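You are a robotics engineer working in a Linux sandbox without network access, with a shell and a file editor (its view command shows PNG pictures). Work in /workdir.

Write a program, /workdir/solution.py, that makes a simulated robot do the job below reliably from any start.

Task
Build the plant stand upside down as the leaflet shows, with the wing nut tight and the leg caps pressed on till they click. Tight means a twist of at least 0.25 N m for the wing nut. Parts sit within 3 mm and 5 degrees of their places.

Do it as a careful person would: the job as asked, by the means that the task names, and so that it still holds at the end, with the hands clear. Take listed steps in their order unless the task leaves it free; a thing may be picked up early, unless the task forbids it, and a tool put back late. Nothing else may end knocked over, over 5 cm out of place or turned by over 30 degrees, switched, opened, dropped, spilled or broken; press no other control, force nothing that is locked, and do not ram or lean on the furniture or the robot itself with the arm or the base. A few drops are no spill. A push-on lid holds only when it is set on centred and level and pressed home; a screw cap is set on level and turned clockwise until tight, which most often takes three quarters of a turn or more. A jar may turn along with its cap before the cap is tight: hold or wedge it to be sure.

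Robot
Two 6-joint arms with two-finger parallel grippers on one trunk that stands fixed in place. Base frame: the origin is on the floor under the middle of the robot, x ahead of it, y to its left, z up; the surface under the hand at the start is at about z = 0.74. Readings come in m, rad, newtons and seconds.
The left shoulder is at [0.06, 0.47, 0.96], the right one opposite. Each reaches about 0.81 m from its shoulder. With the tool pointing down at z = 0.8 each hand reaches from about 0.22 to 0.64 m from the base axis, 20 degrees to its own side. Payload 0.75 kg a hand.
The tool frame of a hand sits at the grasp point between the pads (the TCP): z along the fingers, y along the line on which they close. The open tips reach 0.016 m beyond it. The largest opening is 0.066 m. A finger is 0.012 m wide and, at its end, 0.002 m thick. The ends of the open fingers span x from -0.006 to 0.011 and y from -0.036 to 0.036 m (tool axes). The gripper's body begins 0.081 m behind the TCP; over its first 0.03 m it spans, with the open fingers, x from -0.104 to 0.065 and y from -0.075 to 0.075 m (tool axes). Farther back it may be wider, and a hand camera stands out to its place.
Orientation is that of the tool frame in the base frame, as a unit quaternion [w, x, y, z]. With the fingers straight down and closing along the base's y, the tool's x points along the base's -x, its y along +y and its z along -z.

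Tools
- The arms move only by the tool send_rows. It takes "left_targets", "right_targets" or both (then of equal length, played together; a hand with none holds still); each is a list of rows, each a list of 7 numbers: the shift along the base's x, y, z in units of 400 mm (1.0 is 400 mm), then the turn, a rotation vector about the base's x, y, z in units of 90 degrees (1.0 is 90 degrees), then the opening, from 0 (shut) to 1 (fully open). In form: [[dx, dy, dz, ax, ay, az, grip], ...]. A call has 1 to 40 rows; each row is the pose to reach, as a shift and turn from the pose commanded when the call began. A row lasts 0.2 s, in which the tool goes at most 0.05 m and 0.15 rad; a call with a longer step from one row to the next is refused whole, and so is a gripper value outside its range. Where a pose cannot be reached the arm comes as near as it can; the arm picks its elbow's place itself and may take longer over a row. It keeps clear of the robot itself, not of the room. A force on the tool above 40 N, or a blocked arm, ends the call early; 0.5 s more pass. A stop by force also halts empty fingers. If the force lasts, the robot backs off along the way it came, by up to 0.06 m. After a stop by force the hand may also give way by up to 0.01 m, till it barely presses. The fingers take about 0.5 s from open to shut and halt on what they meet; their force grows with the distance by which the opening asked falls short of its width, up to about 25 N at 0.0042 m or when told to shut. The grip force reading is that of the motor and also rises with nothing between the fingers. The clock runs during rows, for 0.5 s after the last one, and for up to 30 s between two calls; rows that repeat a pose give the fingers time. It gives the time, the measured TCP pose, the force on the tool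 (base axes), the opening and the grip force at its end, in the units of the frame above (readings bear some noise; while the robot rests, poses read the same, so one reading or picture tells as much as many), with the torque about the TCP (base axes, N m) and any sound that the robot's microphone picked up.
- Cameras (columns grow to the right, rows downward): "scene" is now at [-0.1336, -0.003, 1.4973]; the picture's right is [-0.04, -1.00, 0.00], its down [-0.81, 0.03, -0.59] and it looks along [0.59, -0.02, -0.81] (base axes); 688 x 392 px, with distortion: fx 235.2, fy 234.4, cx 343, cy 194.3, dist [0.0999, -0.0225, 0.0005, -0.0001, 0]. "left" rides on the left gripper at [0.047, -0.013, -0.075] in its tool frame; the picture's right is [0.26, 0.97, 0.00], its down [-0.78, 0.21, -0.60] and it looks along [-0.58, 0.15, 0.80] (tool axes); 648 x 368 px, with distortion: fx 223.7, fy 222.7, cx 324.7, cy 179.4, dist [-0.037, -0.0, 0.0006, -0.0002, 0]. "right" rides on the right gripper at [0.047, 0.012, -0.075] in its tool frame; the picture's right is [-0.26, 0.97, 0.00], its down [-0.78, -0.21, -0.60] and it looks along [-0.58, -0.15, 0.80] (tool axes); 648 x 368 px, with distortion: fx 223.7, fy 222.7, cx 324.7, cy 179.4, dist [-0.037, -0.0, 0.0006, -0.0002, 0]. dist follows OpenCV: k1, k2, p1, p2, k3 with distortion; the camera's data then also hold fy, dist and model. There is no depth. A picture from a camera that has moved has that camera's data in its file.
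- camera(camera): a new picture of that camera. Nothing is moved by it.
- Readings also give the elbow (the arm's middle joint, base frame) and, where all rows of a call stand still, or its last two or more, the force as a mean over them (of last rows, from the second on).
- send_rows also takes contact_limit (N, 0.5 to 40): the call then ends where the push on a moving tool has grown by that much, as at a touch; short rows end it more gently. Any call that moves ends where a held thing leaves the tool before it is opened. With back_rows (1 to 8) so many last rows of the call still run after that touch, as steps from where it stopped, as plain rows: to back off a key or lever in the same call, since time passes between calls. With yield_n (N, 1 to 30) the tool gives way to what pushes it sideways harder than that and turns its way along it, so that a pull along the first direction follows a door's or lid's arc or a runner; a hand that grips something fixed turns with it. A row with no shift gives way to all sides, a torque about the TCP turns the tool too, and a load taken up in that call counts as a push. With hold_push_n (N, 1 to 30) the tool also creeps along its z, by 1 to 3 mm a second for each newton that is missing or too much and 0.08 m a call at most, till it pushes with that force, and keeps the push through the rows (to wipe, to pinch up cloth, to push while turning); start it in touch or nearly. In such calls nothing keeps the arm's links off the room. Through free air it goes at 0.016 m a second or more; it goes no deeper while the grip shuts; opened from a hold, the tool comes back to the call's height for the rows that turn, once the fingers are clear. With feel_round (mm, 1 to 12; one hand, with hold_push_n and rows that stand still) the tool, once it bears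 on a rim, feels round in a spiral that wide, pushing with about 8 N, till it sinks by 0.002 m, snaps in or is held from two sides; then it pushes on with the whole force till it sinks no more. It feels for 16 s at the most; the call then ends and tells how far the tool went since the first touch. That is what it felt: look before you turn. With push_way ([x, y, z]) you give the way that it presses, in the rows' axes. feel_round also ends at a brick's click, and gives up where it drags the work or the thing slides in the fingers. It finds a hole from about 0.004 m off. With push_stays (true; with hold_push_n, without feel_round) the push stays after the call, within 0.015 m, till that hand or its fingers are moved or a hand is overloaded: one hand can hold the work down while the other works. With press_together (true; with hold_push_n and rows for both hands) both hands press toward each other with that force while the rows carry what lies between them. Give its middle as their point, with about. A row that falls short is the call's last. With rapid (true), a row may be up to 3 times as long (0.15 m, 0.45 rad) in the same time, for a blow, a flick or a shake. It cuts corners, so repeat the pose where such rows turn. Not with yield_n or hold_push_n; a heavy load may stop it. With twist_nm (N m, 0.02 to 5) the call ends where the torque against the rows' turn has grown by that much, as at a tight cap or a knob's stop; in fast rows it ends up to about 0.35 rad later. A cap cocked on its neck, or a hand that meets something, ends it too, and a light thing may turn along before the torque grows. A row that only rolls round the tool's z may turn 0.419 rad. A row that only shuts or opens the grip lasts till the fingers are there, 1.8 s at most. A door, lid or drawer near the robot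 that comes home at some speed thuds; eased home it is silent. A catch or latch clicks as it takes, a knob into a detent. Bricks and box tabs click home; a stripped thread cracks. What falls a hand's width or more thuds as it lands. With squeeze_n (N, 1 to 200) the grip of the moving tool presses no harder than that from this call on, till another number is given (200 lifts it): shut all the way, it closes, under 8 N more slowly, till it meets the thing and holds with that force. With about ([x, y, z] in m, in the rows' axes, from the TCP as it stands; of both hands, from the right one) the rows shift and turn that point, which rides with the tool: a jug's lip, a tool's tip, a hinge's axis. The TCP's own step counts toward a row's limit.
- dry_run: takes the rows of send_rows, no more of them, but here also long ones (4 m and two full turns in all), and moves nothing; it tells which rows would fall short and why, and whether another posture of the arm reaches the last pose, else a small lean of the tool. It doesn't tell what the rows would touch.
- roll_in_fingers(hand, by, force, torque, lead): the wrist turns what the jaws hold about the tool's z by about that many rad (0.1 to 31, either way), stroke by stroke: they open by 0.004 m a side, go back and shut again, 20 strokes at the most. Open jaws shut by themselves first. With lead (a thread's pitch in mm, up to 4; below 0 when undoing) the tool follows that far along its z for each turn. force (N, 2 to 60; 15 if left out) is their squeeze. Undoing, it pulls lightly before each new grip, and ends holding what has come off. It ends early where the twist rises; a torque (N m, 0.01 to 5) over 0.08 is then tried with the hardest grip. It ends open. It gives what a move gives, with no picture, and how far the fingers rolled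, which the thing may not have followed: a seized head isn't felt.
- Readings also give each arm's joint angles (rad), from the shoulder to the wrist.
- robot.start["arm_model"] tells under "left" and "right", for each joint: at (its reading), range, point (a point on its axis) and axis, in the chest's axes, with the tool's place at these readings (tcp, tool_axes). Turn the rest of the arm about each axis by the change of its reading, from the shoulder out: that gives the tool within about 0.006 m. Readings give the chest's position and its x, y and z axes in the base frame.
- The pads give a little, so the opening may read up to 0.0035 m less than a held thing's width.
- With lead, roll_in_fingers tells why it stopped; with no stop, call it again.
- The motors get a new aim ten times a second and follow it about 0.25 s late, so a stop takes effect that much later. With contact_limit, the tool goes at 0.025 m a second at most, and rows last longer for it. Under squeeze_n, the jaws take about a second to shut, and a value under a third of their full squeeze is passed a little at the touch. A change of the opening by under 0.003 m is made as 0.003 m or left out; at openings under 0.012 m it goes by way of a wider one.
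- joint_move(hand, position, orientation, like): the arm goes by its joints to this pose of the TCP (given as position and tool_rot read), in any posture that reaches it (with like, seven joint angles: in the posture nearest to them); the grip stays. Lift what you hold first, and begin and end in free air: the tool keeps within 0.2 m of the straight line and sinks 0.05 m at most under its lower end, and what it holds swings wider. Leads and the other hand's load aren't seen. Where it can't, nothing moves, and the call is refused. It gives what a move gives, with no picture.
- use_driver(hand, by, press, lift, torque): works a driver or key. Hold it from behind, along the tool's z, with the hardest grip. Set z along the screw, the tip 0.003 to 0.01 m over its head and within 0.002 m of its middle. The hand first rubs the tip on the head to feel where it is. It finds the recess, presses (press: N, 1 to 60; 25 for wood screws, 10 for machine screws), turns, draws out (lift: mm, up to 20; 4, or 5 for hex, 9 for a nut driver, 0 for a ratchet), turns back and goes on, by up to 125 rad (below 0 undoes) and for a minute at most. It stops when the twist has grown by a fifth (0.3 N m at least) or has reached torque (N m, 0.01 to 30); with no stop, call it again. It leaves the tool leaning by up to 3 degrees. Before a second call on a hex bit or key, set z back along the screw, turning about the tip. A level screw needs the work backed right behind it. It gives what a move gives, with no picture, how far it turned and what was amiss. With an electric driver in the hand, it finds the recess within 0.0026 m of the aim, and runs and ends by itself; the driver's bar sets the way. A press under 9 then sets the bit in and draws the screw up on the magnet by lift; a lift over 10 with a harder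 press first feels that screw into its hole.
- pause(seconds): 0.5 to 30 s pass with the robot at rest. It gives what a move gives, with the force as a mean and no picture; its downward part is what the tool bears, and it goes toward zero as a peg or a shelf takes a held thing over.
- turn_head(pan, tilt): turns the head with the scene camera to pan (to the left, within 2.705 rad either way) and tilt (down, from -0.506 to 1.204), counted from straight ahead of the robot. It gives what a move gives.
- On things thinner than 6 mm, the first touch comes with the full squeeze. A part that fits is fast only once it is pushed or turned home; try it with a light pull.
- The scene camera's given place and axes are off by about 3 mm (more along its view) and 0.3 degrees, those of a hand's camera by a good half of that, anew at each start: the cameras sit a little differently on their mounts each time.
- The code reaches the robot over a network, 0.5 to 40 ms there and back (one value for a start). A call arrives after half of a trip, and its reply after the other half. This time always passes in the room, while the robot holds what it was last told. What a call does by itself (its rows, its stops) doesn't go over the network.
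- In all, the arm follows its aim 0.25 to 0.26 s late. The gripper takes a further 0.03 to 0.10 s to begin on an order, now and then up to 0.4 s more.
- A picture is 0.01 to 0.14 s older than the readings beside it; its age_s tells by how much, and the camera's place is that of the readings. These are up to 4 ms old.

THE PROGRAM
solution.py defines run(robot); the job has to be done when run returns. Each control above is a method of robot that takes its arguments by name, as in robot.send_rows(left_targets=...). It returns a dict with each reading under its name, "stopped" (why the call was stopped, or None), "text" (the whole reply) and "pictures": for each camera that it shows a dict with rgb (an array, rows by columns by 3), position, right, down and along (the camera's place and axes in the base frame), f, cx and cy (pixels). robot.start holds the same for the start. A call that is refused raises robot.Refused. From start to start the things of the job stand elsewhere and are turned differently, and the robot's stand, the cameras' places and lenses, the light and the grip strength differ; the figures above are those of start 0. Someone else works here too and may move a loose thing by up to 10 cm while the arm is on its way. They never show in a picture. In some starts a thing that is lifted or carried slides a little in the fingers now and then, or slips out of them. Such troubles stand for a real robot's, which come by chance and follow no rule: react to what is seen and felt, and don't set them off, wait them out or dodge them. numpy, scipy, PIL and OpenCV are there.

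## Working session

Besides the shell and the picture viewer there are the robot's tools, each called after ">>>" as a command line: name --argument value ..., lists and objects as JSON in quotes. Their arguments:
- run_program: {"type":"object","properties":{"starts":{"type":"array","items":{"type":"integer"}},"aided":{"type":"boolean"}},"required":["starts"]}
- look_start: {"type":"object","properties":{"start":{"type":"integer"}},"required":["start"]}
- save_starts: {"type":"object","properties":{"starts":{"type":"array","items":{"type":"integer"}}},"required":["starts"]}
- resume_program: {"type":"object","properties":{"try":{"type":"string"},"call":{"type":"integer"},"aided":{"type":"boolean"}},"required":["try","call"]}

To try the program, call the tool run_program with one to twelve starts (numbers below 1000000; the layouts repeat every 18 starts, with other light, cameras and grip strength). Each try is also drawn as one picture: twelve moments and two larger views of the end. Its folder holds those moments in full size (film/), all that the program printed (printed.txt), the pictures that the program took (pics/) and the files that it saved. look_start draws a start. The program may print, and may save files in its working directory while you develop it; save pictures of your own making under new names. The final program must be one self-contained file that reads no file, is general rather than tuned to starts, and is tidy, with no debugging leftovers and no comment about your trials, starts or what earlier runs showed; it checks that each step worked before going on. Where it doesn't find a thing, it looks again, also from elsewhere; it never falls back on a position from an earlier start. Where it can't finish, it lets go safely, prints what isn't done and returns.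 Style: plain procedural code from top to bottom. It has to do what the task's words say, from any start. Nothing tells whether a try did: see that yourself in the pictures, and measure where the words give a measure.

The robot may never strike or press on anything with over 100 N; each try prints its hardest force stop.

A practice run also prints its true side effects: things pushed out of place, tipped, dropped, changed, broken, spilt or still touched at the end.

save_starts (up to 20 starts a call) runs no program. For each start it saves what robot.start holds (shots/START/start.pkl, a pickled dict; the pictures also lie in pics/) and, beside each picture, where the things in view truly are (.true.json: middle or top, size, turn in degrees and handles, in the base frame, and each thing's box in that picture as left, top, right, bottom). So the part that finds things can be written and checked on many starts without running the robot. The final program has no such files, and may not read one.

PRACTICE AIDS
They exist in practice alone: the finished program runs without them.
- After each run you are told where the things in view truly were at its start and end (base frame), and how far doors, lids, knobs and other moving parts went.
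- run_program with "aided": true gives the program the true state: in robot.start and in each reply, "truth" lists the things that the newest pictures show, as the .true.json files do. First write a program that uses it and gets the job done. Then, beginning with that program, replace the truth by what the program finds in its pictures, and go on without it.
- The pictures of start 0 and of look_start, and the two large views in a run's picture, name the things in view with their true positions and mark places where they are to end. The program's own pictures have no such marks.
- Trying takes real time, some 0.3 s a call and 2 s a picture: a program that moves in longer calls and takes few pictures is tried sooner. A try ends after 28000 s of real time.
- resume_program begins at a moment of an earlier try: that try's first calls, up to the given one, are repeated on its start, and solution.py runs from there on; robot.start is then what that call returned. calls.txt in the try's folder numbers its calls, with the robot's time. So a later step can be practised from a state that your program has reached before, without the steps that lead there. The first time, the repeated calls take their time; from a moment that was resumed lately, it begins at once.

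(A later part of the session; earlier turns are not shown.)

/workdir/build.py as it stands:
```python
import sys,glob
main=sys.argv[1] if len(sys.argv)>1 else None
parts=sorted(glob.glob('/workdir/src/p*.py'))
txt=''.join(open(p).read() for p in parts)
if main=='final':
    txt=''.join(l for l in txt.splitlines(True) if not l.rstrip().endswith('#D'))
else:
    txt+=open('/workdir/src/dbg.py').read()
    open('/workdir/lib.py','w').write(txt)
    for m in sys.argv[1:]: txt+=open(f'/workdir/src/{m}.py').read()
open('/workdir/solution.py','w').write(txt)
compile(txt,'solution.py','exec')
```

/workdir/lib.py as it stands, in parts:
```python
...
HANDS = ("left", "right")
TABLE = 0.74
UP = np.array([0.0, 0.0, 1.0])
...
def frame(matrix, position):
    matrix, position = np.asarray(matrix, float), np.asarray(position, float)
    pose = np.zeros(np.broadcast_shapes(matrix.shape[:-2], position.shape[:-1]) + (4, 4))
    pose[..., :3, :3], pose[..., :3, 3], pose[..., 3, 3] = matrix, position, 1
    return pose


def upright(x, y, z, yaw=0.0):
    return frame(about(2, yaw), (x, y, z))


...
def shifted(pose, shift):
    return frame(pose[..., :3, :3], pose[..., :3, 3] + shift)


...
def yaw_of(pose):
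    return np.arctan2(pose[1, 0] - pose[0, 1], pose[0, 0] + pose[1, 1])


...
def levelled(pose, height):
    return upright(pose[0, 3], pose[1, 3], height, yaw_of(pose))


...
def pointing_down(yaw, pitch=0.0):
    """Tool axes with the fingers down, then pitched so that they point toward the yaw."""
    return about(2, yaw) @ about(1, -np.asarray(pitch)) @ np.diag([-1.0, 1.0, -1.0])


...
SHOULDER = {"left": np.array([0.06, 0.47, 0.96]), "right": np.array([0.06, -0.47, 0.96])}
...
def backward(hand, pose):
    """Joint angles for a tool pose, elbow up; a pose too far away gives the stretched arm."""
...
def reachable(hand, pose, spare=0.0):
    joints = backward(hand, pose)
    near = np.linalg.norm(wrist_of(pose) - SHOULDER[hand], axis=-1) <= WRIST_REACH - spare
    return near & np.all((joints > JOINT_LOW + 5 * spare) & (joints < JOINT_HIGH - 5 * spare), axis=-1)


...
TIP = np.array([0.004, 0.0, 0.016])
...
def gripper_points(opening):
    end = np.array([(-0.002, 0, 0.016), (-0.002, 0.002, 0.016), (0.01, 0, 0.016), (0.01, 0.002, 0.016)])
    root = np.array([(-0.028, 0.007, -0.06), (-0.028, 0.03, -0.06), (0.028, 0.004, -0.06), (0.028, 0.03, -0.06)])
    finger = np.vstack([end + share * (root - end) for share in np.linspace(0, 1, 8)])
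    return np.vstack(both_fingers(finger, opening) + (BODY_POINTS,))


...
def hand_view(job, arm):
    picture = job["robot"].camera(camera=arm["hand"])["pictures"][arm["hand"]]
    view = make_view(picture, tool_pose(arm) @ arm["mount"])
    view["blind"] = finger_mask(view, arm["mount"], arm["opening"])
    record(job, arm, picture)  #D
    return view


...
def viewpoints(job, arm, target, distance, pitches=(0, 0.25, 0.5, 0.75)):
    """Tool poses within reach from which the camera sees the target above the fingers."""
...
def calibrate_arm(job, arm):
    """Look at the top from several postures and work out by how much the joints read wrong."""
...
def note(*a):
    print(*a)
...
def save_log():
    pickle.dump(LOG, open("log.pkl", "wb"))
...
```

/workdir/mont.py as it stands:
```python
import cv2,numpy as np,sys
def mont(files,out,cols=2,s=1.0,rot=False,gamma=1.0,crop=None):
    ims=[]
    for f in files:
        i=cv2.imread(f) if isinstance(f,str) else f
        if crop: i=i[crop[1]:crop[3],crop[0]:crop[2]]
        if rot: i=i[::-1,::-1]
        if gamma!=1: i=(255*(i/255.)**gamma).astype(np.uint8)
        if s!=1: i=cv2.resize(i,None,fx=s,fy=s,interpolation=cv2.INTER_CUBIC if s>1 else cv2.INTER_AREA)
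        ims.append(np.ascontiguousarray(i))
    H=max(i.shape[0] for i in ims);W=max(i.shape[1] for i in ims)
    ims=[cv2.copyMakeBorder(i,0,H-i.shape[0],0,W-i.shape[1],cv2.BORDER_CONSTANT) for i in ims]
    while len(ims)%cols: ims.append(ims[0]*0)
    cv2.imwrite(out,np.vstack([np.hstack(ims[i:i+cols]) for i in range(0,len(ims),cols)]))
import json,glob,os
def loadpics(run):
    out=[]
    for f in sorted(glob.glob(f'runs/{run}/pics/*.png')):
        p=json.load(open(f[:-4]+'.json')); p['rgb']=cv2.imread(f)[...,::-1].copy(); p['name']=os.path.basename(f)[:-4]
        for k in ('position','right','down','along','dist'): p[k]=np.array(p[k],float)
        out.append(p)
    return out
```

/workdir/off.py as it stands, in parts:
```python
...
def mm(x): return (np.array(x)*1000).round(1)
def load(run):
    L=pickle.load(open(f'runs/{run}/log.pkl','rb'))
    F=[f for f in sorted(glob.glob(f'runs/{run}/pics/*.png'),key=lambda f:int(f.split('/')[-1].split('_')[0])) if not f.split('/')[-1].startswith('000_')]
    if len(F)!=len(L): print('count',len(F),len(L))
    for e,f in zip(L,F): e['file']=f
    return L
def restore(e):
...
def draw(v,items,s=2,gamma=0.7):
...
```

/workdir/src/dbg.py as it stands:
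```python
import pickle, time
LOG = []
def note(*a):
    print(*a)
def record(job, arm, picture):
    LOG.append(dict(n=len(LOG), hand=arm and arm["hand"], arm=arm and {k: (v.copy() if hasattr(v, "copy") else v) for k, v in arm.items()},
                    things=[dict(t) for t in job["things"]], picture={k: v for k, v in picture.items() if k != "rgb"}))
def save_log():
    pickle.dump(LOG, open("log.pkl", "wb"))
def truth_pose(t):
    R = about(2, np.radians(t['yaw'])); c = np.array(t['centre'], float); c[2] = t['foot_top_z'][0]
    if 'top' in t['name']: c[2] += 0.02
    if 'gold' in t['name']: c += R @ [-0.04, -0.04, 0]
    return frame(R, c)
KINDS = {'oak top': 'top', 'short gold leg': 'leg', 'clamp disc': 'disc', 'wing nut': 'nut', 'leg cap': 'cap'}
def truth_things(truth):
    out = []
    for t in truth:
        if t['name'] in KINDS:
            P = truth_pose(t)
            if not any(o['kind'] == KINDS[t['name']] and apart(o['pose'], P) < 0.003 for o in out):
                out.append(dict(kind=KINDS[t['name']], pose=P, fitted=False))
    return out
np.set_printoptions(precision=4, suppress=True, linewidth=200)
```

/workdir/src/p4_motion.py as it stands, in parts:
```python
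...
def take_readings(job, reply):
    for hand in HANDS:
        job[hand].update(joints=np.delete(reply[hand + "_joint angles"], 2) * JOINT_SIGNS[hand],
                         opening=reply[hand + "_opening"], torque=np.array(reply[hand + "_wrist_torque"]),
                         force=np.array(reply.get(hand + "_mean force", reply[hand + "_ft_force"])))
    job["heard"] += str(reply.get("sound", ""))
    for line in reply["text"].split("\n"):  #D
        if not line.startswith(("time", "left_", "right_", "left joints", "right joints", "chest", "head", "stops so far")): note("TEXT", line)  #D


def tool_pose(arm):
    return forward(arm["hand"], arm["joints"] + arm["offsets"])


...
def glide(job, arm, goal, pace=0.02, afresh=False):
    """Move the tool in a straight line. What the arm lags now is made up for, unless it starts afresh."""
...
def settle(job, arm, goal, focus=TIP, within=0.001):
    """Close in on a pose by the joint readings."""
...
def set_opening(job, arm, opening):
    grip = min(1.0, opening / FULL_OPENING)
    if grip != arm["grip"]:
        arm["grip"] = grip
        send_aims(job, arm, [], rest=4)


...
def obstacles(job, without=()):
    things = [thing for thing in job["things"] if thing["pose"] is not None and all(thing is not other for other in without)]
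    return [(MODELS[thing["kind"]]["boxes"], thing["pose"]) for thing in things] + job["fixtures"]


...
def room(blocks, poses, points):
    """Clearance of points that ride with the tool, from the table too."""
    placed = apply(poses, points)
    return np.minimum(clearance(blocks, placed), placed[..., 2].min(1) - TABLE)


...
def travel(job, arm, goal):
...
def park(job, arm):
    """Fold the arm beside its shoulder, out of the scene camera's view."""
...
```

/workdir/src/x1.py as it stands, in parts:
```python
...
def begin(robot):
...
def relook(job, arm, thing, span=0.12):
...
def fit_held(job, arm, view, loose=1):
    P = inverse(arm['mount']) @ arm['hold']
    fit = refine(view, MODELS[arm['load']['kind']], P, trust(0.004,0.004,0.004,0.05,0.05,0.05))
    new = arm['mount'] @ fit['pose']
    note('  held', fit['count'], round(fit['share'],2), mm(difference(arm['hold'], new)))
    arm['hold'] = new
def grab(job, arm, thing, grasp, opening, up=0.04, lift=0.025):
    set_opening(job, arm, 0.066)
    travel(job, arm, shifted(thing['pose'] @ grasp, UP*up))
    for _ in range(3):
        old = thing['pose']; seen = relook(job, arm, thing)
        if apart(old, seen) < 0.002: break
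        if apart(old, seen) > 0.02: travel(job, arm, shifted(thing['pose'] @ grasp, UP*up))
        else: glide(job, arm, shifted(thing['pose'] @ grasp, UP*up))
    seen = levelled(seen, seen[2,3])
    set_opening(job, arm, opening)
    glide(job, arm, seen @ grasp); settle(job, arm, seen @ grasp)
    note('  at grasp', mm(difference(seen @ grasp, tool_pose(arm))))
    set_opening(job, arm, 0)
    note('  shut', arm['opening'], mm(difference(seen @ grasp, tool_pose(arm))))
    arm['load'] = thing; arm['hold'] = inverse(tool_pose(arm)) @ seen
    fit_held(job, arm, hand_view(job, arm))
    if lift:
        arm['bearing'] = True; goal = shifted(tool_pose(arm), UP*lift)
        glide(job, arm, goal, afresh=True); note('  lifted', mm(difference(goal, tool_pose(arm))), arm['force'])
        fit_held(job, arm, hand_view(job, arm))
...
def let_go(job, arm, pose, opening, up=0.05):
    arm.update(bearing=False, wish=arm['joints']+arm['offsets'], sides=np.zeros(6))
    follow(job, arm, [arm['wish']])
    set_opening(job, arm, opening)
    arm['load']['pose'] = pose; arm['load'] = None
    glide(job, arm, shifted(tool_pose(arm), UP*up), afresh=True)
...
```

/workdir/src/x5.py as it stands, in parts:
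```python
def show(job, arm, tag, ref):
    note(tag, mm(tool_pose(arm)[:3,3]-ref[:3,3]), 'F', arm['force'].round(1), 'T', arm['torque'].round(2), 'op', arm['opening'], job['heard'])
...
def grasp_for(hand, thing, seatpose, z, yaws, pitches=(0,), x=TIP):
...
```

```bash
cd /workdir && cat runs/014_start6/printed.txt | cut -c1-130 | head -40; echo; cat runs/014_start13/printed.txt | cut -c1-130 | head -64; tail -5 runs/014_start12/calls.txt; ls runs/014_start12 runs/014_start12/film; tail -4 runs/014_start6/calls.txt
```

```text
mount True
mount True
  look disc 124 0.84 [  -2.2   -2.4    0.1   -4.    -3.2 -148.3]
  look disc 127 0.84 [   0.2   -0.2   -0.1   -2.7   -5.2 -208.4]
  at grasp [ -0.5   1.1  -1.2   0.6  -5.3 -11.8]
  shut 0.029 [-1.2  1.4 -1.8  0.  -6.2 -8.8]
  held 84 0.78 [ 1.  -1.   1.1  3.  -4.3  0. ]
  lifted [ 0.8 -0.3 -0.4  1.4  3.8  2.1] [-0.41  0.05 -6.75]
  held 92 0.85 [-0.  -0.1 -0.1  0.   1.1  0. ]
  held 93 0.86 [ 0.  -0.1 -0.   0.6 -0.2  0. ]
 servo 0.036 83 0.94 err [ 3.2  4.9  7.1 10.7 -7.9  0. ]
  held 92 0.85 [ 0.  -0.   0.  -0.2 -0.5 -0. ]
 servo 0.036 81 0.94 err [-0.3  0.2 -0.8  2.9  1.   0. ]
  held 93 0.86 [ 0.  -0.   0.   0.3  0.3 -0. ]
 servo 0.032 82 0.95 err [-0.4  0.2  3.2  3.1  1.   0. ]
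  held 95 0.88 [-0.   0.   0.  -0.5 -0.5 -0. ]
 servo 0.032 84 0.97 err [ 0.2  1.5 -1.4  4.1 -9.4 -0. ]
  held 95 0.88 [-0.  -0.   0.   0.2  0.3 -0. ]
 servo 0.032 81 0.95 err [-1.  -0.1  0.6  2.8 -0.8  0. ]
  held 91 0.84 [ 0.  -0.  -0.  -0.1  0.4 -0. ]
 servo 0.032 80 0.94 err [ 0.2 -2.7 -1.2 -4.9  2.5  0. ]
  sink [-0.8  1.1 -2.9] F [-3.4  4.5 -1.5] T [0.09 0.11 0.02] op 0.0287 
  sink [-0.5  0.7 -3.4] F [-3.8  5.7 -0.3] T [0.11 0.08 0.  ] op 0.0287 
  sink [-0.3  0.4 -7.1] F [-3.6  5.6 -1.9] T [ 0.08  0.02 -0.03] op 0.0287 
  sink [ 0.9 -0.3 -8.3] F [-1.9  2.4 -1.6] T [0.11 0.08 0.02] op 0.0287 
  sink [ -0.5  -0.  -13.2] F [ 2.6 -3.  -1.6] T [0.12 0.01 0.03] op 0.0287 
  sink [  0.1   1.2 -14.4] F [-4.4  5.8 -2.2] T [-0.14 -0.09 -0.02] op 0.0287 
  sink [  0.2   1.  -16.6] F [-5.2  7.6 -2. ] T [-0.15 -0.06  0.  ] op 0.0287 
  sink [  0.7  -0.7 -16.6] F [ 0.7 -1.1 -1.3] T [0.09 0.08 0.  ] op 0.0287 
  sink [ -0.1   0.5 -18.9] F [-2.6  4.  -1.8] T [-0.11 -0.12  0.  ] op 0.0287 
  sink [  0.4  -0.3 -18.9] F [-0.6  1.5 -1.7] T [0.1  0.04 0.01] op 0.0287 
  sink [ -0.5   0.1 -22.1] F [-1.9  3.3 -1.4] T [-0.07 -0.11  0.  ] op 0.0287 
  sink [  1.1   0.8 -24.1] F [-0.8 -0.1 -1.2] T [-0.09 -0.03 -0.06] op 0.0287 
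  sink [  0.    1.3 -27.5] F [-2.4  3.5 -1.6] T [0.02 0.02 0.03] op 0.0287 
  sink [ -0.3  -0.5 -27.5] F [-1.6  3.  -0.8] T [0.13 0.05 0.  ] op 0.0287 
  sink [  0.7  -0.3 -29.2] F [-2.1  2.   1.3] T [-0.11 -0.09  0.02] op 0.0287 
  sink [  0.8   0.2 -29.2] F [-3.6  4.7  1.1] T [-0.15 -0.06  0.01] op 0.0287 
  sink [  0.6  -0.4 -29.2] F [ 2.4 -2.8  5.8] T [0.13 0.25 0.02] op 0.0287 
  look disc 124 0.84 [  0.6   0.2   3.5  -5.6   4.1 311.7]
  searching 60 0.45

mount True
mount True
  look cap 93 0.94 [ 4.8  1.8 -0.8 10.5 -7.7 18.1]
  look cap 81 0.91 [-0.6 -0.1 -1.1 -0.9 -6.  -7.4]
  at grasp [ 0.1 -0.3 -1.5  1.1 -2.2 12.8]
  shut 0.0223 [ 1.  -0.6 -1.8  2.6 -2.3 15.1]
  held 50 0.85 [ -0.7  -0.9   0.7  -2.9 -13.9  -7. ]
  lifted [ 0.8 -0.7  0.2 -2.8 -3.9 -4.5] [-0.71  0.24 -3.51]
  held 55 0.93 [ 0.   0.1 -0.   2.7 -0.8  5.4]
  held 56 0.98 [ 0.2 -0.3 -1.1  0.7 50.4 -6.4]
 servo 0.012 105 0.81 err [  2.2  -3.8  14.   -3.4  46.1 -19.5]
  held 56 0.98 [-0.5  0.3  0.5  2.3 10.5  1.9]
 servo 0.012 124 0.79 err [ 0.5  1.  -1.2 -4.7  8.6 -1.3]
  held 56 0.98 [-0.   0.  -0.   0.8  0.5 -1.6]
 servo 0.012 131 0.81 err [-0.1  1.   4.  10.6 12.5 -2.9]
  held 49 0.86 [  0.5  -0.   -0.5  27.5 -10.9  12.3]
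 servo 0.012 132 0.81 err [ -0.3  -0.2  -2.5  17.  -14.6   9.5]
  held 49 0.86 [ 0.  -0.1 -0.1 -3.3 -0.1  0.5]
 servo 0.004 124 0.79 err [-0.7  0.7  8.7 -0.1  0.8  0.6]
  held 51 0.89 [-0.1  0.1  0.1  4.6  0.5 -0.7]
 servo 0.004 126 0.82 err [-0.5  0.4  1.5  2.9 -1.3 -1.8]
  held 56 0.98 [  0.   -0.3  -0.  -30.7  -0.2 -13.4]
 servo 0.004 126 0.83 err [ -0.5  -0.8  -0.7 -27.6   1.3 -13. ]
  held 51 0.91 [-0.1  0.3  0.1 22.7 -0.   6.7]
 servo 0.004 126 0.83 err [-0.6  0.5  0.4 23.9  3.7  8. ]
  sink [-1.5  1.4 -2.2] F [ 0.4 -0.2  1.3] T [-0.09  0.07  0.01] op 0.0223 
  sink [-0.3  1.1 -3.5] F [0.4 0.5 1.5] T [-0.07  0.03 -0.02] op 0.0223 
  sink [-0.1  0.6 -4.9] F [0.7 1.1 2.2] T [-0.07  0.05  0.  ] op 0.0223 
  sink [-0.9 -0.4 -9. ] F [0.7 1.1 1.9] T [-0.06  0.07 -0.02] op 0.0223 
  sink [-1.   0.  -9.8] F [ 0.2 -2.   3.2] T [-0.13  0.04  0.01] op 0.0223 
  sink [ -0.5  -0.6 -12.8] F [-1.  -2.5  1.7] T [-0.12  0.06 -0.01] op 0.0223 
  sink [  0.5   0.6 -14.9] F [-0.5 -2.   2.4] T [-0.17  0.12  0.05] op 0.0223 
  sink [ -0.4   1.1 -16.2] F [-0.1 -2.2  2.3] T [-0.08  0.06 -0.05] op 0.0223 
  sink [ -0.6   1.5 -17.9] F [ 0.2 -1.4  2.4] T [-0.12  0.1  -0.01] op 0.0223 
  sink [ -0.6   0.2 -20.8] F [1.9 0.1 2.6] T [-0.09  0.08  0.01] op 0.0223 
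  sink [ -0.5   0.2 -21. ] F [ 0.6 -0.6  5.8] T [-0.06  0.08  0.  ] op 0.0223 
  sink [ -0.8   0.  -21.6] F [ 1.1 -0.7  8.2] T [-0.01  0.02  0.02] op 0.0223 
  held 49 0.86 [ 0.   0.  -0.   8.9 -0.   6.3]
  sink [ 1.   1.2 -0. ] F [ 0.1 -1.6 12.2] T [ 0.07  0.09 -0.04] op 0.0223 
  sink [ 0.7  2.1 -0.1] F [ 0.  -2.1 16.2] T [0.05 0.11 0.03] op 0.0223 
  sink [ 1.4  0.9 -0. ] F [ 0.2 -2.1 16.4] T [ 0.15 -0.02  0.01] op 0.0223 
  sink [ 0.8  1.4 -0. ] F [-1.1 -3.8 19.8] T [ 0.07  0.03 -0.06] op 0.0223 
TEXT heard: snap
  sink [ 0.5  1.9 -0.6] F [ 1.  -1.  25.6] T [-0.08  0.12 -0.04] op 0.0223 
  sink [ 0.8  1.  -0.6] F [-1.3 -2.5 22. ] T [0.23 0.03 0.01] op 0.0223 
  sink [ 0.8  0.1 -1.1] F [ 0.7 -1.6 27.6] T [0.02 0.22 0.02] op 0.0223 
  sink [ 1.6  0.5 -1.1] F [-0.1 -3.4 31.4] T [0.01 0.09 0.04] op 0.0223 
  held 48 0.89 [-0.3  0.   0.6 -0.4 21.7 -3.7]
  look cap 78 0.79 [ -0.   -1.2  -0.2   5.5  10.  -14.5]
  look cap 89 0.9 [ -5.2   2.8  -2.5  11.7 -11.5 -28.1]
  look cap 88 0.94 [ -0.6  -0.4  -3.3  13.4 -11.1  20.1]
  at grasp [ 0.1  0.2  0.2  0.9  3.  -2.9]
  shut 0.0221 [ 0.4  1.3 -0.1 -3.1  2.4 -1.9]
  held 48 0.81 [  1.7  -1.    2.6  -2.3 -12.8  13.2]
  lifted [-1.   0.8 -0.3 -1.2 -3.4 -4. ] [-0.94  0.12 -3.33]
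  held 49 0.83 [-0.1  0.  -0.  -0.7  8.4 -0.3]
  held 53 0.93 [ -0.1   0.1  -0.3  -4.7 -20.6  -5. ]
 servo 0.012 91 0.73 err [  0.6  -1.8  16.  -19.9 -47.5 -11.2]
  held 53 0.93 [ 0.2  0.   0.1  2.9 -6.2 -3. ]
 servo 0.012 125 0.77 err [ 2.4 -1.7 -0.8 17.2 27.3  0.4]
  held 54 0.95 [-0.1 -0.  -0.1 -2.6  4.3  2.6]
 servo 0.012 115 0.78 err [-1.6  1.  -0.8 -8.8 -6.4  1.4]
  held 53 0.95 [ 0.   0.   0.1  4.1  0.7 -3.2]
 servo 0.012 119 0.78 err [-0.8 -1.1 -1.5 15.6 12.1  4.9]
25 71.0 s camera
26 72.5 s send_rows
27 74.2 s send_rows
28 76.0 s send_rows
29 77.8 s send_rows
runs/014_start12:
calls.txt
film
film.png
log.pkl
pics
printed.txt
solution.py

runs/014_start12/film:
00_0s.png
01_7s.png
02_12s.png
03_17s.png
04_26s.png
05_35s.png
06_44s.png
07_53s.png
08_62s.png
09_68s.png
10_74s.png
11_78s.png
89 153.2 s camera
90 154.9 s send_rows
91 154.9 s camera
92 158.0 s send_rows
```

View /workdir/runs/014_start6/film.png

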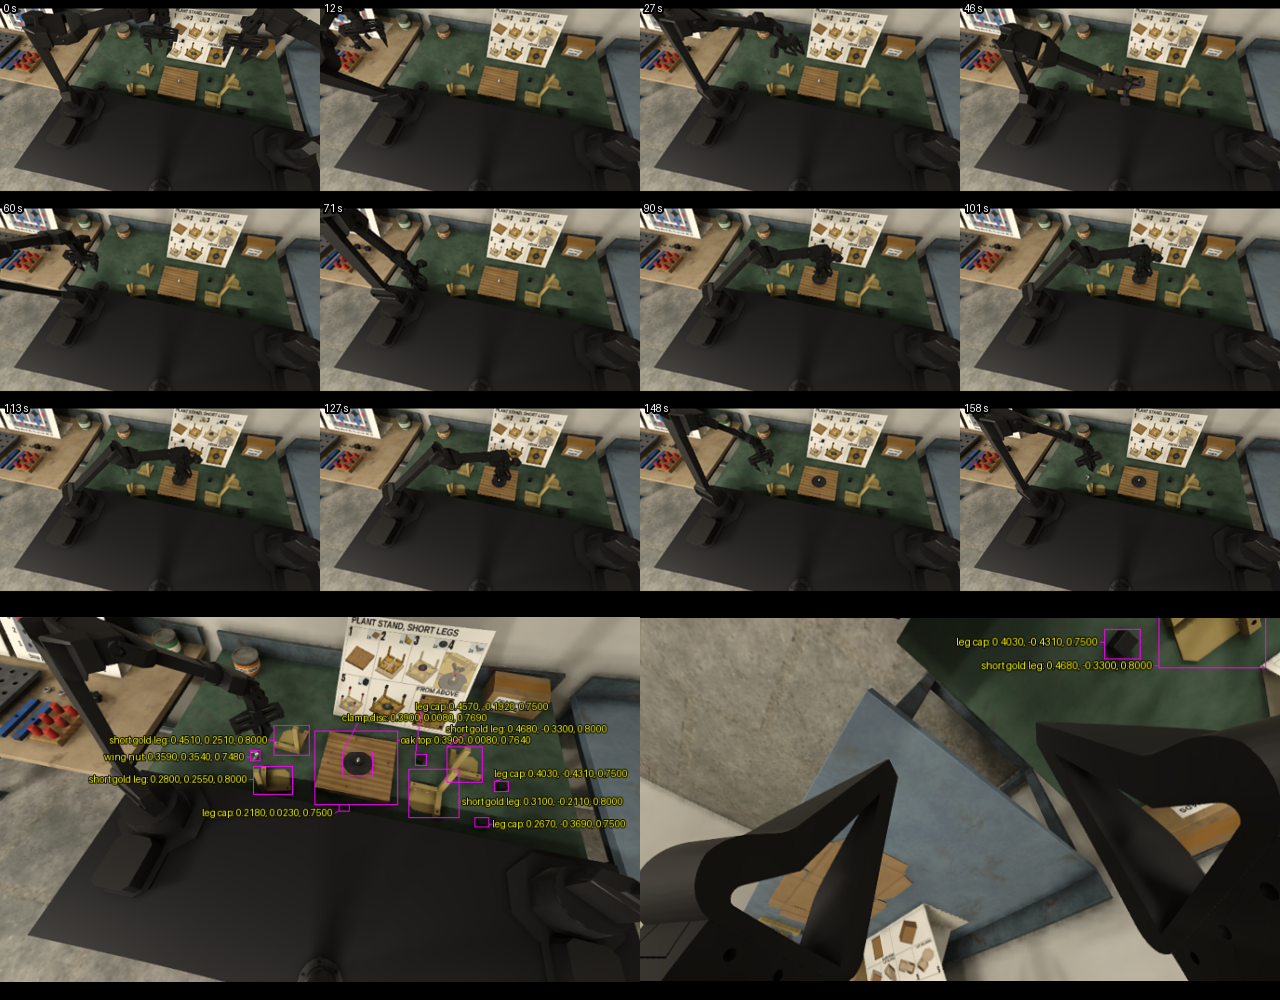

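View /workdir/runs/014_start12/film.png

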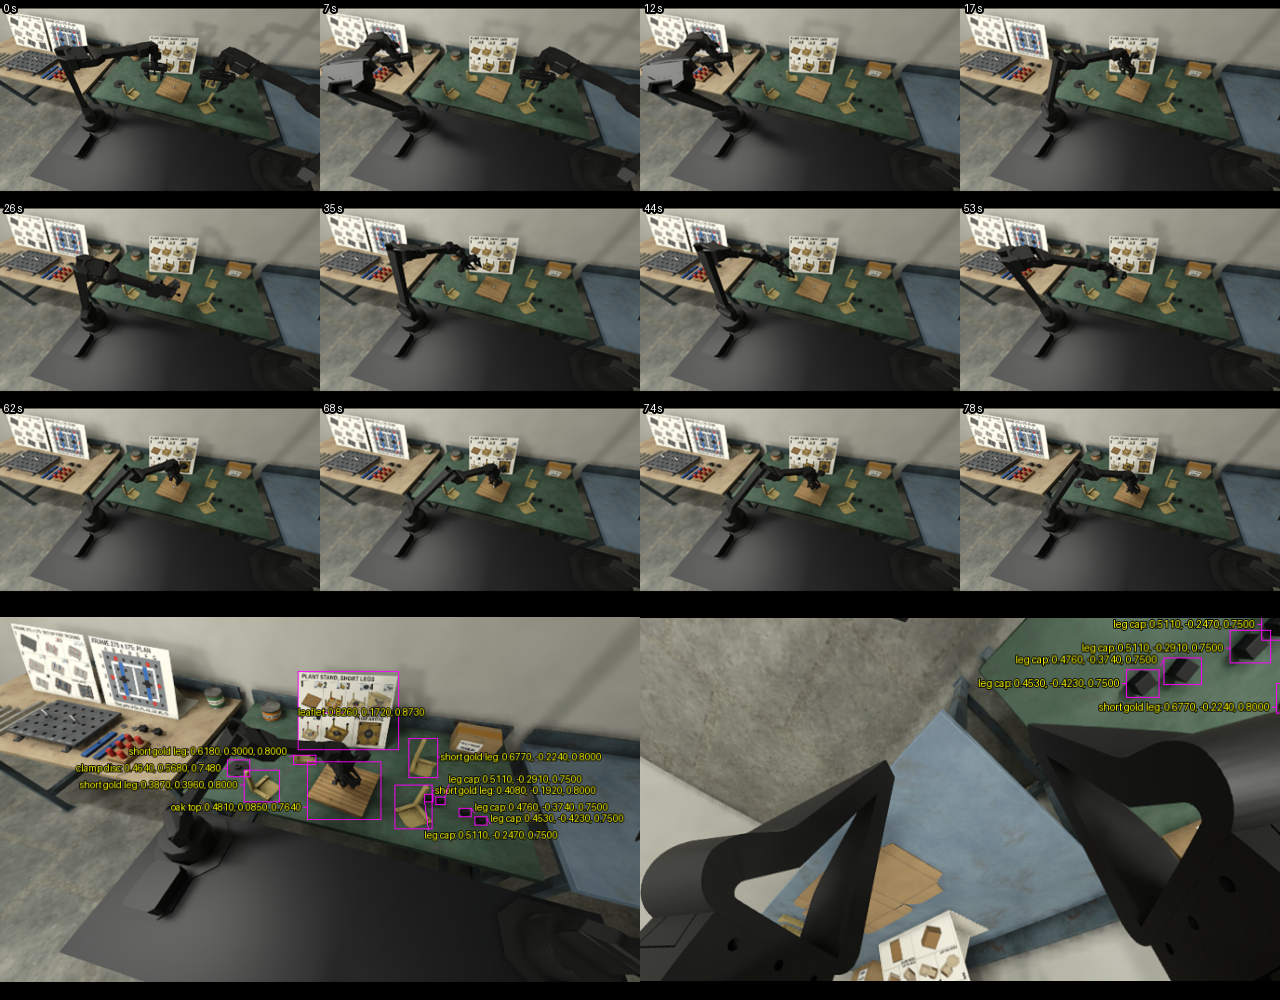

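```bash
cd /workdir && cat > t17.py <<'EOF'
from off import *
L=load('014_start13')
for e in L[17:]:
    a=e['arm']; print(e['n'], 'q',mm(a['joints']), 'wish-q',mm(a['wish']-a['offsets']-a['joints']),'aim-q',mm(a['aim']-a['joints']),a['sides'])
ims=[]
for n in (5,7,15,17,24,26,len(L)-3,len(L)-1):
    job,arm,v=restore(L[n]); ims.append(draw(v,[],1,0.6))
mont(ims,'v/a.png',2)
EOF
python t17.py | cut -c1-200
```

```text
17 q [ 860.  370. 1719.  -63. 1101. 1859.] wish-q [ 3.5  5.3 -2.2  3.6 -3.3  3.2] aim-q [ 0.9  2.5 -1.5  5.3 -6.5  0.2] [-1.  1.  1.  1. -1. -1.]
18 q [ 860.  370. 1723.  -68. 1087. 1866.] wish-q [ 5.5 49.4 12.5  5.1 -4.5  5.3] aim-q [ 8.1 46.4 13.6  6.8 -7.6  8.3] [ 1.  1.  1.  1. -1.  1.]
19 q [ 860.  293. 1658.  -65. 1229. 1855.] wish-q [-1.   3.  -1.6 -0.6 -4.5  3.2] aim-q [ -1.  -35.7 -14.7   1.1  -1.1   0.2] [ 0. -1. -1.  1.  1. -1.]
20 q [ 326.  197. 2290.  -31.  670. -689.] wish-q [ 7.   5.8 -4.4  1.   0.8  2.6] aim-q [ 4.4  7.2 -2.1  2.9 -2.6 -0.4] [-1.  1.  1.  1. -1. -1.]
21 q [ 337.  218. 2262.  -24.  686. -665.] wish-q [ 5.5  4.3 -3.5 -4.9 -5.4 11.7] aim-q [  8.1   5.3 -14.3  -3.   -2.   14.7] [ 1.  1. -1.  1.  1.  1.]
22 q [ 340.  349. 2276.  -28.  538. -675.] wish-q [-1.1  0.   3.7 -1.  -5.   2.6] aim-q [  1.5 -33.2   6.7   0.9  -1.6  -0.4] [ 1. -1.  1.  1.  1. -1.]
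23 q [ 342.  269. 2272.  -23.  620. -681.] wish-q [-2.   1.2 -0.4 -5.2  1.1  6.3] aim-q [  0.6 -31.4 -10.8  -3.3   4.5   3.3] [ 1. -1. -1.  1.  1. -1.]
24 q [  387.   396.  1524.   -33.  1243. -1222.] wish-q [-2.7 -0.1  2.   5.  -6.3  3.8] aim-q [ -0.1  -3.7 -11.4   3.1  -2.9   0.8] [ 1.  1. -1. -1.  1. -1.]
25 q [  368.   403.  1569.    14.  1161. -1267.] wish-q [-1.6 -4.9  3.9 -0.8 -3.5 -2.5] aim-q [ 1.  -8.5 -9.4  1.4 -7.  -5.5] [ 1.  1. -1.  1. -1. -1.]
26 q [  384.   429.  1524.   -10.  1204. -1243.] wish-q [-2.8 -4.8  7.6  1.4 -5.2 -0.2] aim-q [-0.2 -8.7 -5.7 -0.3 -1.8  2.8] [ 1.  1. -1. -1.  1.  1.]
27 q [  382.   414.  1552.    -5.  1175. -1251.] wish-q [-3.1  1.8  1.  -0.5  1.7  3.8] aim-q [ -0.5 -40.    1.4   1.6  -1.7   0.8] [ 1. -1.  1.  1. -1. -1.]
28 q [  384.   431.  1518.   -10.  1208. -1250.] wish-q [-3.6 -7.   8.2  1.3 -5.1  2.2] aim-q [ -1.  -10.9  -5.1   3.3  -1.7  -0.8] [ 1.  1. -1.  1.  1. -1.]
29 q [  379.   433.  1545.     0.  1175. -1255.] wish-q [-2.6 -7.5  3.5 -1.1  0.8  0.1] aim-q [ -5.2 -11.3  -9.7   0.9  -2.7  -2.9] [-1.  1. -1.  1. -1. -1.]
30 q [  363.   410.  1593.    23.  1124. -1283.] wish-q [-0.6  0.1  5.2 -1.7 -2.1  3.7] aim-q [  2.  -41.4   5.6  -3.3  -5.6   6.7] [ 1. -1.  1. -1. -1.  1.]
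31 q [  377.   431.  1550.     0.  1168. -1250.] wish-q [ 1.1 -2.8  1.6 -1.1 -5.6  0.7] aim-q [  3.7  -6.6 -11.7  -2.9  -2.2   3.7] [ 1.  1. -1. -1.  1.  1.]
32 q [  380.   461.  1578.    -5.  1110. -1251.] wish-q [ 3.1  2.4  4.4 -2.2  2.   8. ] aim-q [ 5.7 -1.6  5.  -4.  -1.4 11. ] [ 1.  1.  1. -1. -1.  1.]
33 q [  380.   463.  1581.    -7.  1101. -1250.] wish-q [ 4.  50.4 14.5  6.6 -9.2 -0.4] aim-q [  1.4  46.2  15.4   8.6 -12.5   2.6] [-1.  1.  1.  1. -1.  1.]
34 q [  382.   400.  1497.    -9.  1253. -1251.] wish-q [ 0.  -1.   9.4 -1.2 -9.4  3.1] aim-q [  0.  -42.5  -3.9  -1.1  -6.    6.1] [ 0. -1. -1.  0.  1.  1.]
```

View /workdir/v/a.png

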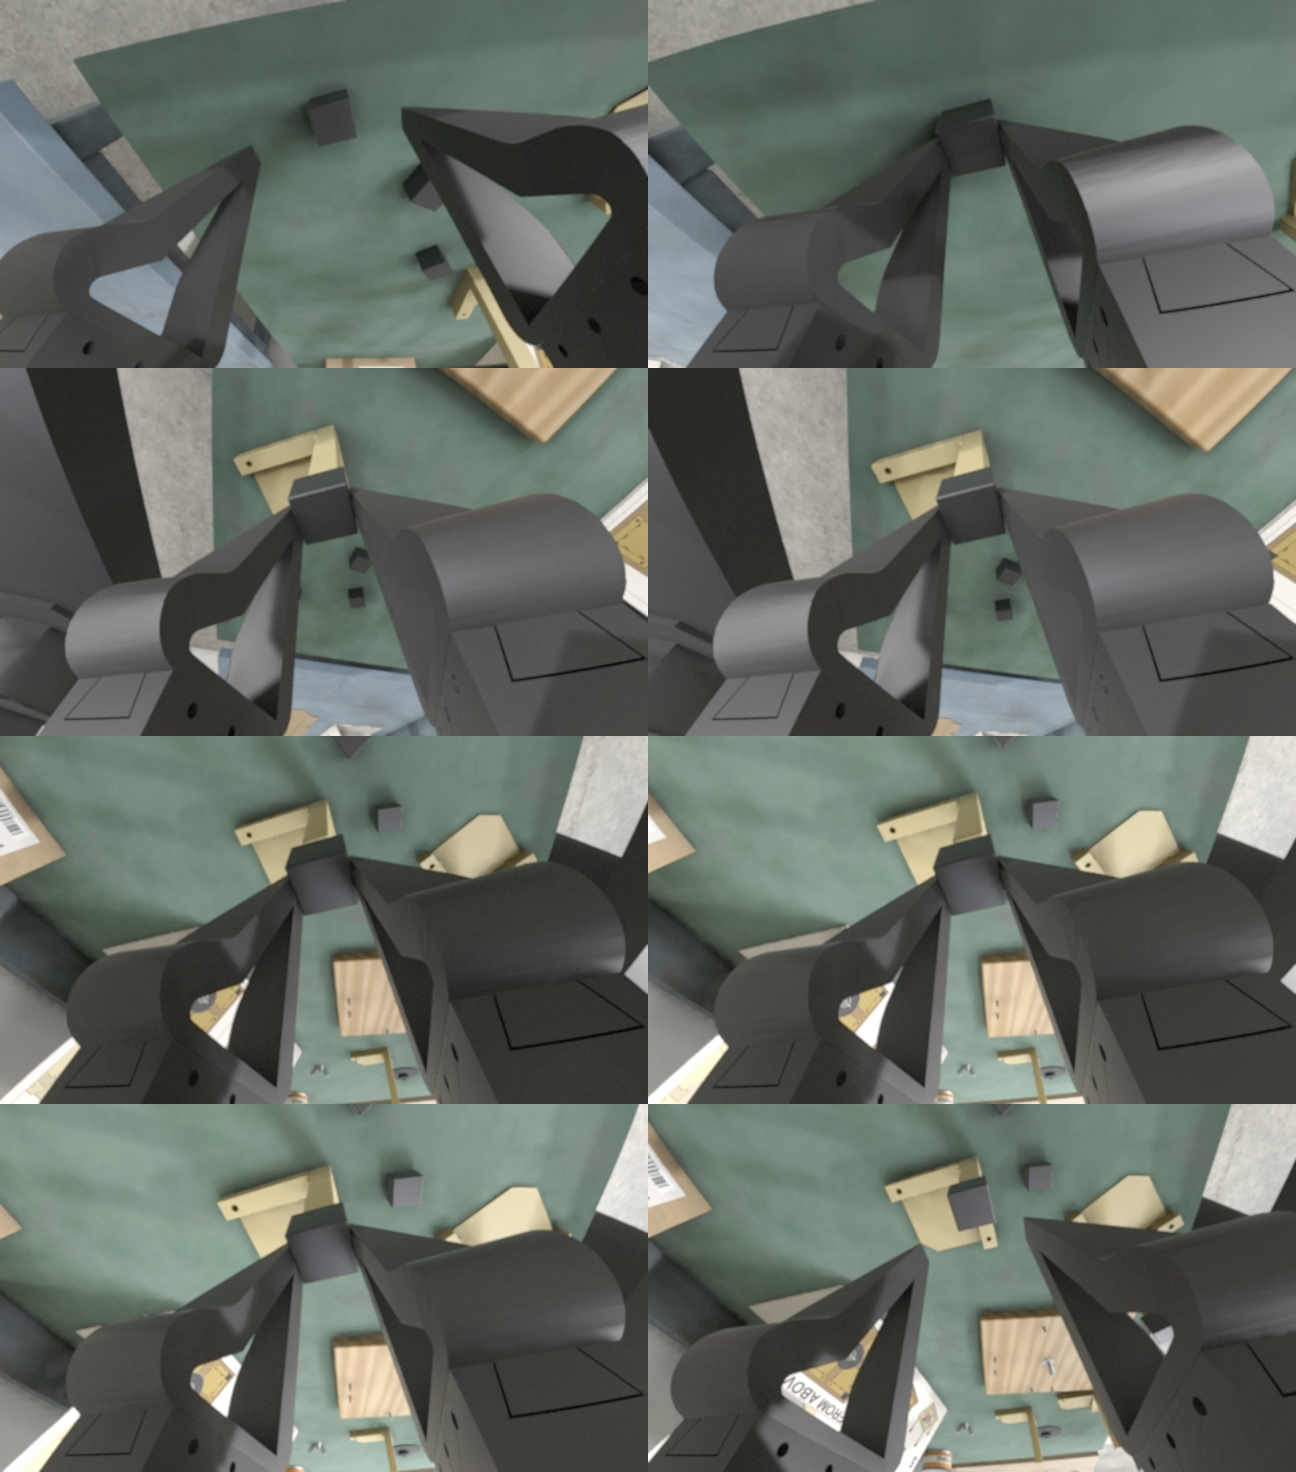

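```bash
cd /workdir && sed -i 's/job\["heard"\] += str(reply.get("sound", ""))/job["heard"] += "".join(line for line in reply["text"].splitlines() if line.startswith("heard"))/' src/p4_motion.py && cat > src/x6.py <<'EOF'
def tour(job, arm, target, n=5):
    poses = np.concatenate([viewpoints(job, arm, target, d, (0, 0.3, 0.6)) for d in (0.15, 0.18)])
    eyes = (poses @ arm['mount'])[:, :3, 3]; chosen = [np.abs(backward(arm['hand'], poses)[:, [3,5]]).sum(1).argmin()]
    while len(chosen) < n: chosen.append(np.linalg.norm(eyes[:, None]-eyes[chosen], axis=2).min(1).argmax())
    for k in chosen:
        travel(job, arm, poses[k]); hand_view(job, arm)
def exp_flip(job):
    arm = job['right']; calibrate_arm(job, arm)
    cap = min([t for t in job['things'] if t['kind']=='cap'], key=lambda t: np.linalg.norm(t['pose'][:3,3]-SHOULDER['right']))
    for flip in range(2):
        best = None
        C = upright(*cap['pose'][:2,3], TABLE, cap.get('yaw', yaw_of(cap['pose']))) if flip == 0 else C2
        for yaw in np.arange(4)*np.pi/2 if flip == 0 else [0]:
            for p1, p2 in ((0.95,-0.62),(-0.62,0.95)) if flip == 0 else [pp]:
                R = pointing_down(yaw, p1); g = frame(R, np.array([0,0,0.009]) - R @ TIP)
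                R2 = pointing_down(0, p2); g2 = frame(R2, np.array([0,0,0.011]) - R2 @ TIP)
                for y2 in np.arange(12)*np.pi/6:
                    D = upright(*C[:2,3], TABLE, y2)
                    R3 = pointing_down(0, p1); g3 = frame(R3, np.array([0,0,0.009]) - R3 @ TIP)
                    P = np.array([C @ g, shifted(C @ g, UP*0.03), D @ g2, shifted(D @ g2, UP*0.03), D @ g3])
                    if not reachable('right', P).all(): continue
                    rm = room(obstacles(job, [cap]), P, gripper_points(0.045)).min()
                    J = backward('right', P); cost = np.abs(J[0]-J[2]).max() + np.abs(J[:,[3,5]]).max() - 100*min(rm, 0.005)
                    if best is None or cost < best[0]: best = (cost, g, D, g2, (p1,p2), rm)
        _, g, C2, g2, pp, rm = best; note('flip', flip, pp, rm)
        set_opening(job, arm, 0.05); travel(job, arm, shifted(C @ g, UP*0.03)); hand_view(job, arm)
        glide(job, arm, C @ g); settle(job, arm, C @ g); set_opening(job, arm, 0); note('op', arm['opening']); hand_view(job, arm)
        glide(job, arm, shifted(C @ g, UP*0.03), afresh=True)
        cap['pose'] = None; travel(job, arm, shifted(C2 @ g2, UP*0.03)); glide(job, arm, C2 @ g2); settle(job, arm, C2 @ g2); hand_view(job, arm)
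        set_opening(job, arm, 0.05); glide(job, arm, shifted(C2 @ g2, UP*0.04), afresh=True); cap['pose'] = C2
        set_opening(job, arm, 0.066); tour(job, arm, C2[:3,3]+UP*0.01, 5 if flip==0 else 3)
def exp_far(job):
    arm = job['right']; calibrate_arm(job, arm)
    leg = max([t for t in job['things'] if t['kind']=='leg' and t['pose'][1,3]<0], key=lambda t: np.linalg.norm(t['pose'][:3,3]-SHOULDER['right']))
    poses = viewpoints(job, arm, leg['pose'][:3,3]+UP*0.03, 0.25); travel(job, arm, poses[np.abs(backward('right', poses)[:,[3,5]]).sum(1).argmin()]); relook(job, arm, leg)
    g = grasp_for('right', leg, None, 0.05, np.arange(4)*np.pi/2, (0,-0.2,-0.4,-0.6,-0.75,-0.9, 0.9))
    note('grasp', g.round(2).tolist())
    grab(job, arm, leg, g, 0.045, up=0.03, lift=0); ref = tool_pose(arm); arm['bearing'] = True
    for k in range(1,7):
        glide(job, arm, shifted(ref, k*np.array((-0.014,-0.02,0))), 0.01, afresh=True); show(job, arm, ' drag', ref)
        fit_held(job, arm, hand_view(job, arm))
    let_go(job, arm, levelled(tool_pose(arm) @ arm['hold'], 0.74), 0.045, 0.03); relook(job, arm, leg)
def run(robot):
    job = begin(robot); x = job['top']['pose'][0,3]
    try:
        for hand in HANDS: park(job, job[hand])
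        (exp_nut if x < 0.395 else exp_flip if x < 0.43 else exp_far)(job)
    finally:
        save_log()
EOF
sed -i 's/def grab(job, arm, thing, grasp, opening, up=0.04, lift=0.025)/def grab(job, arm, thing, grasp, opening, up=0.04, lift=0.012)/' src/x1.py
python build.py x1 x5 x6
```

```text
(no output)
```

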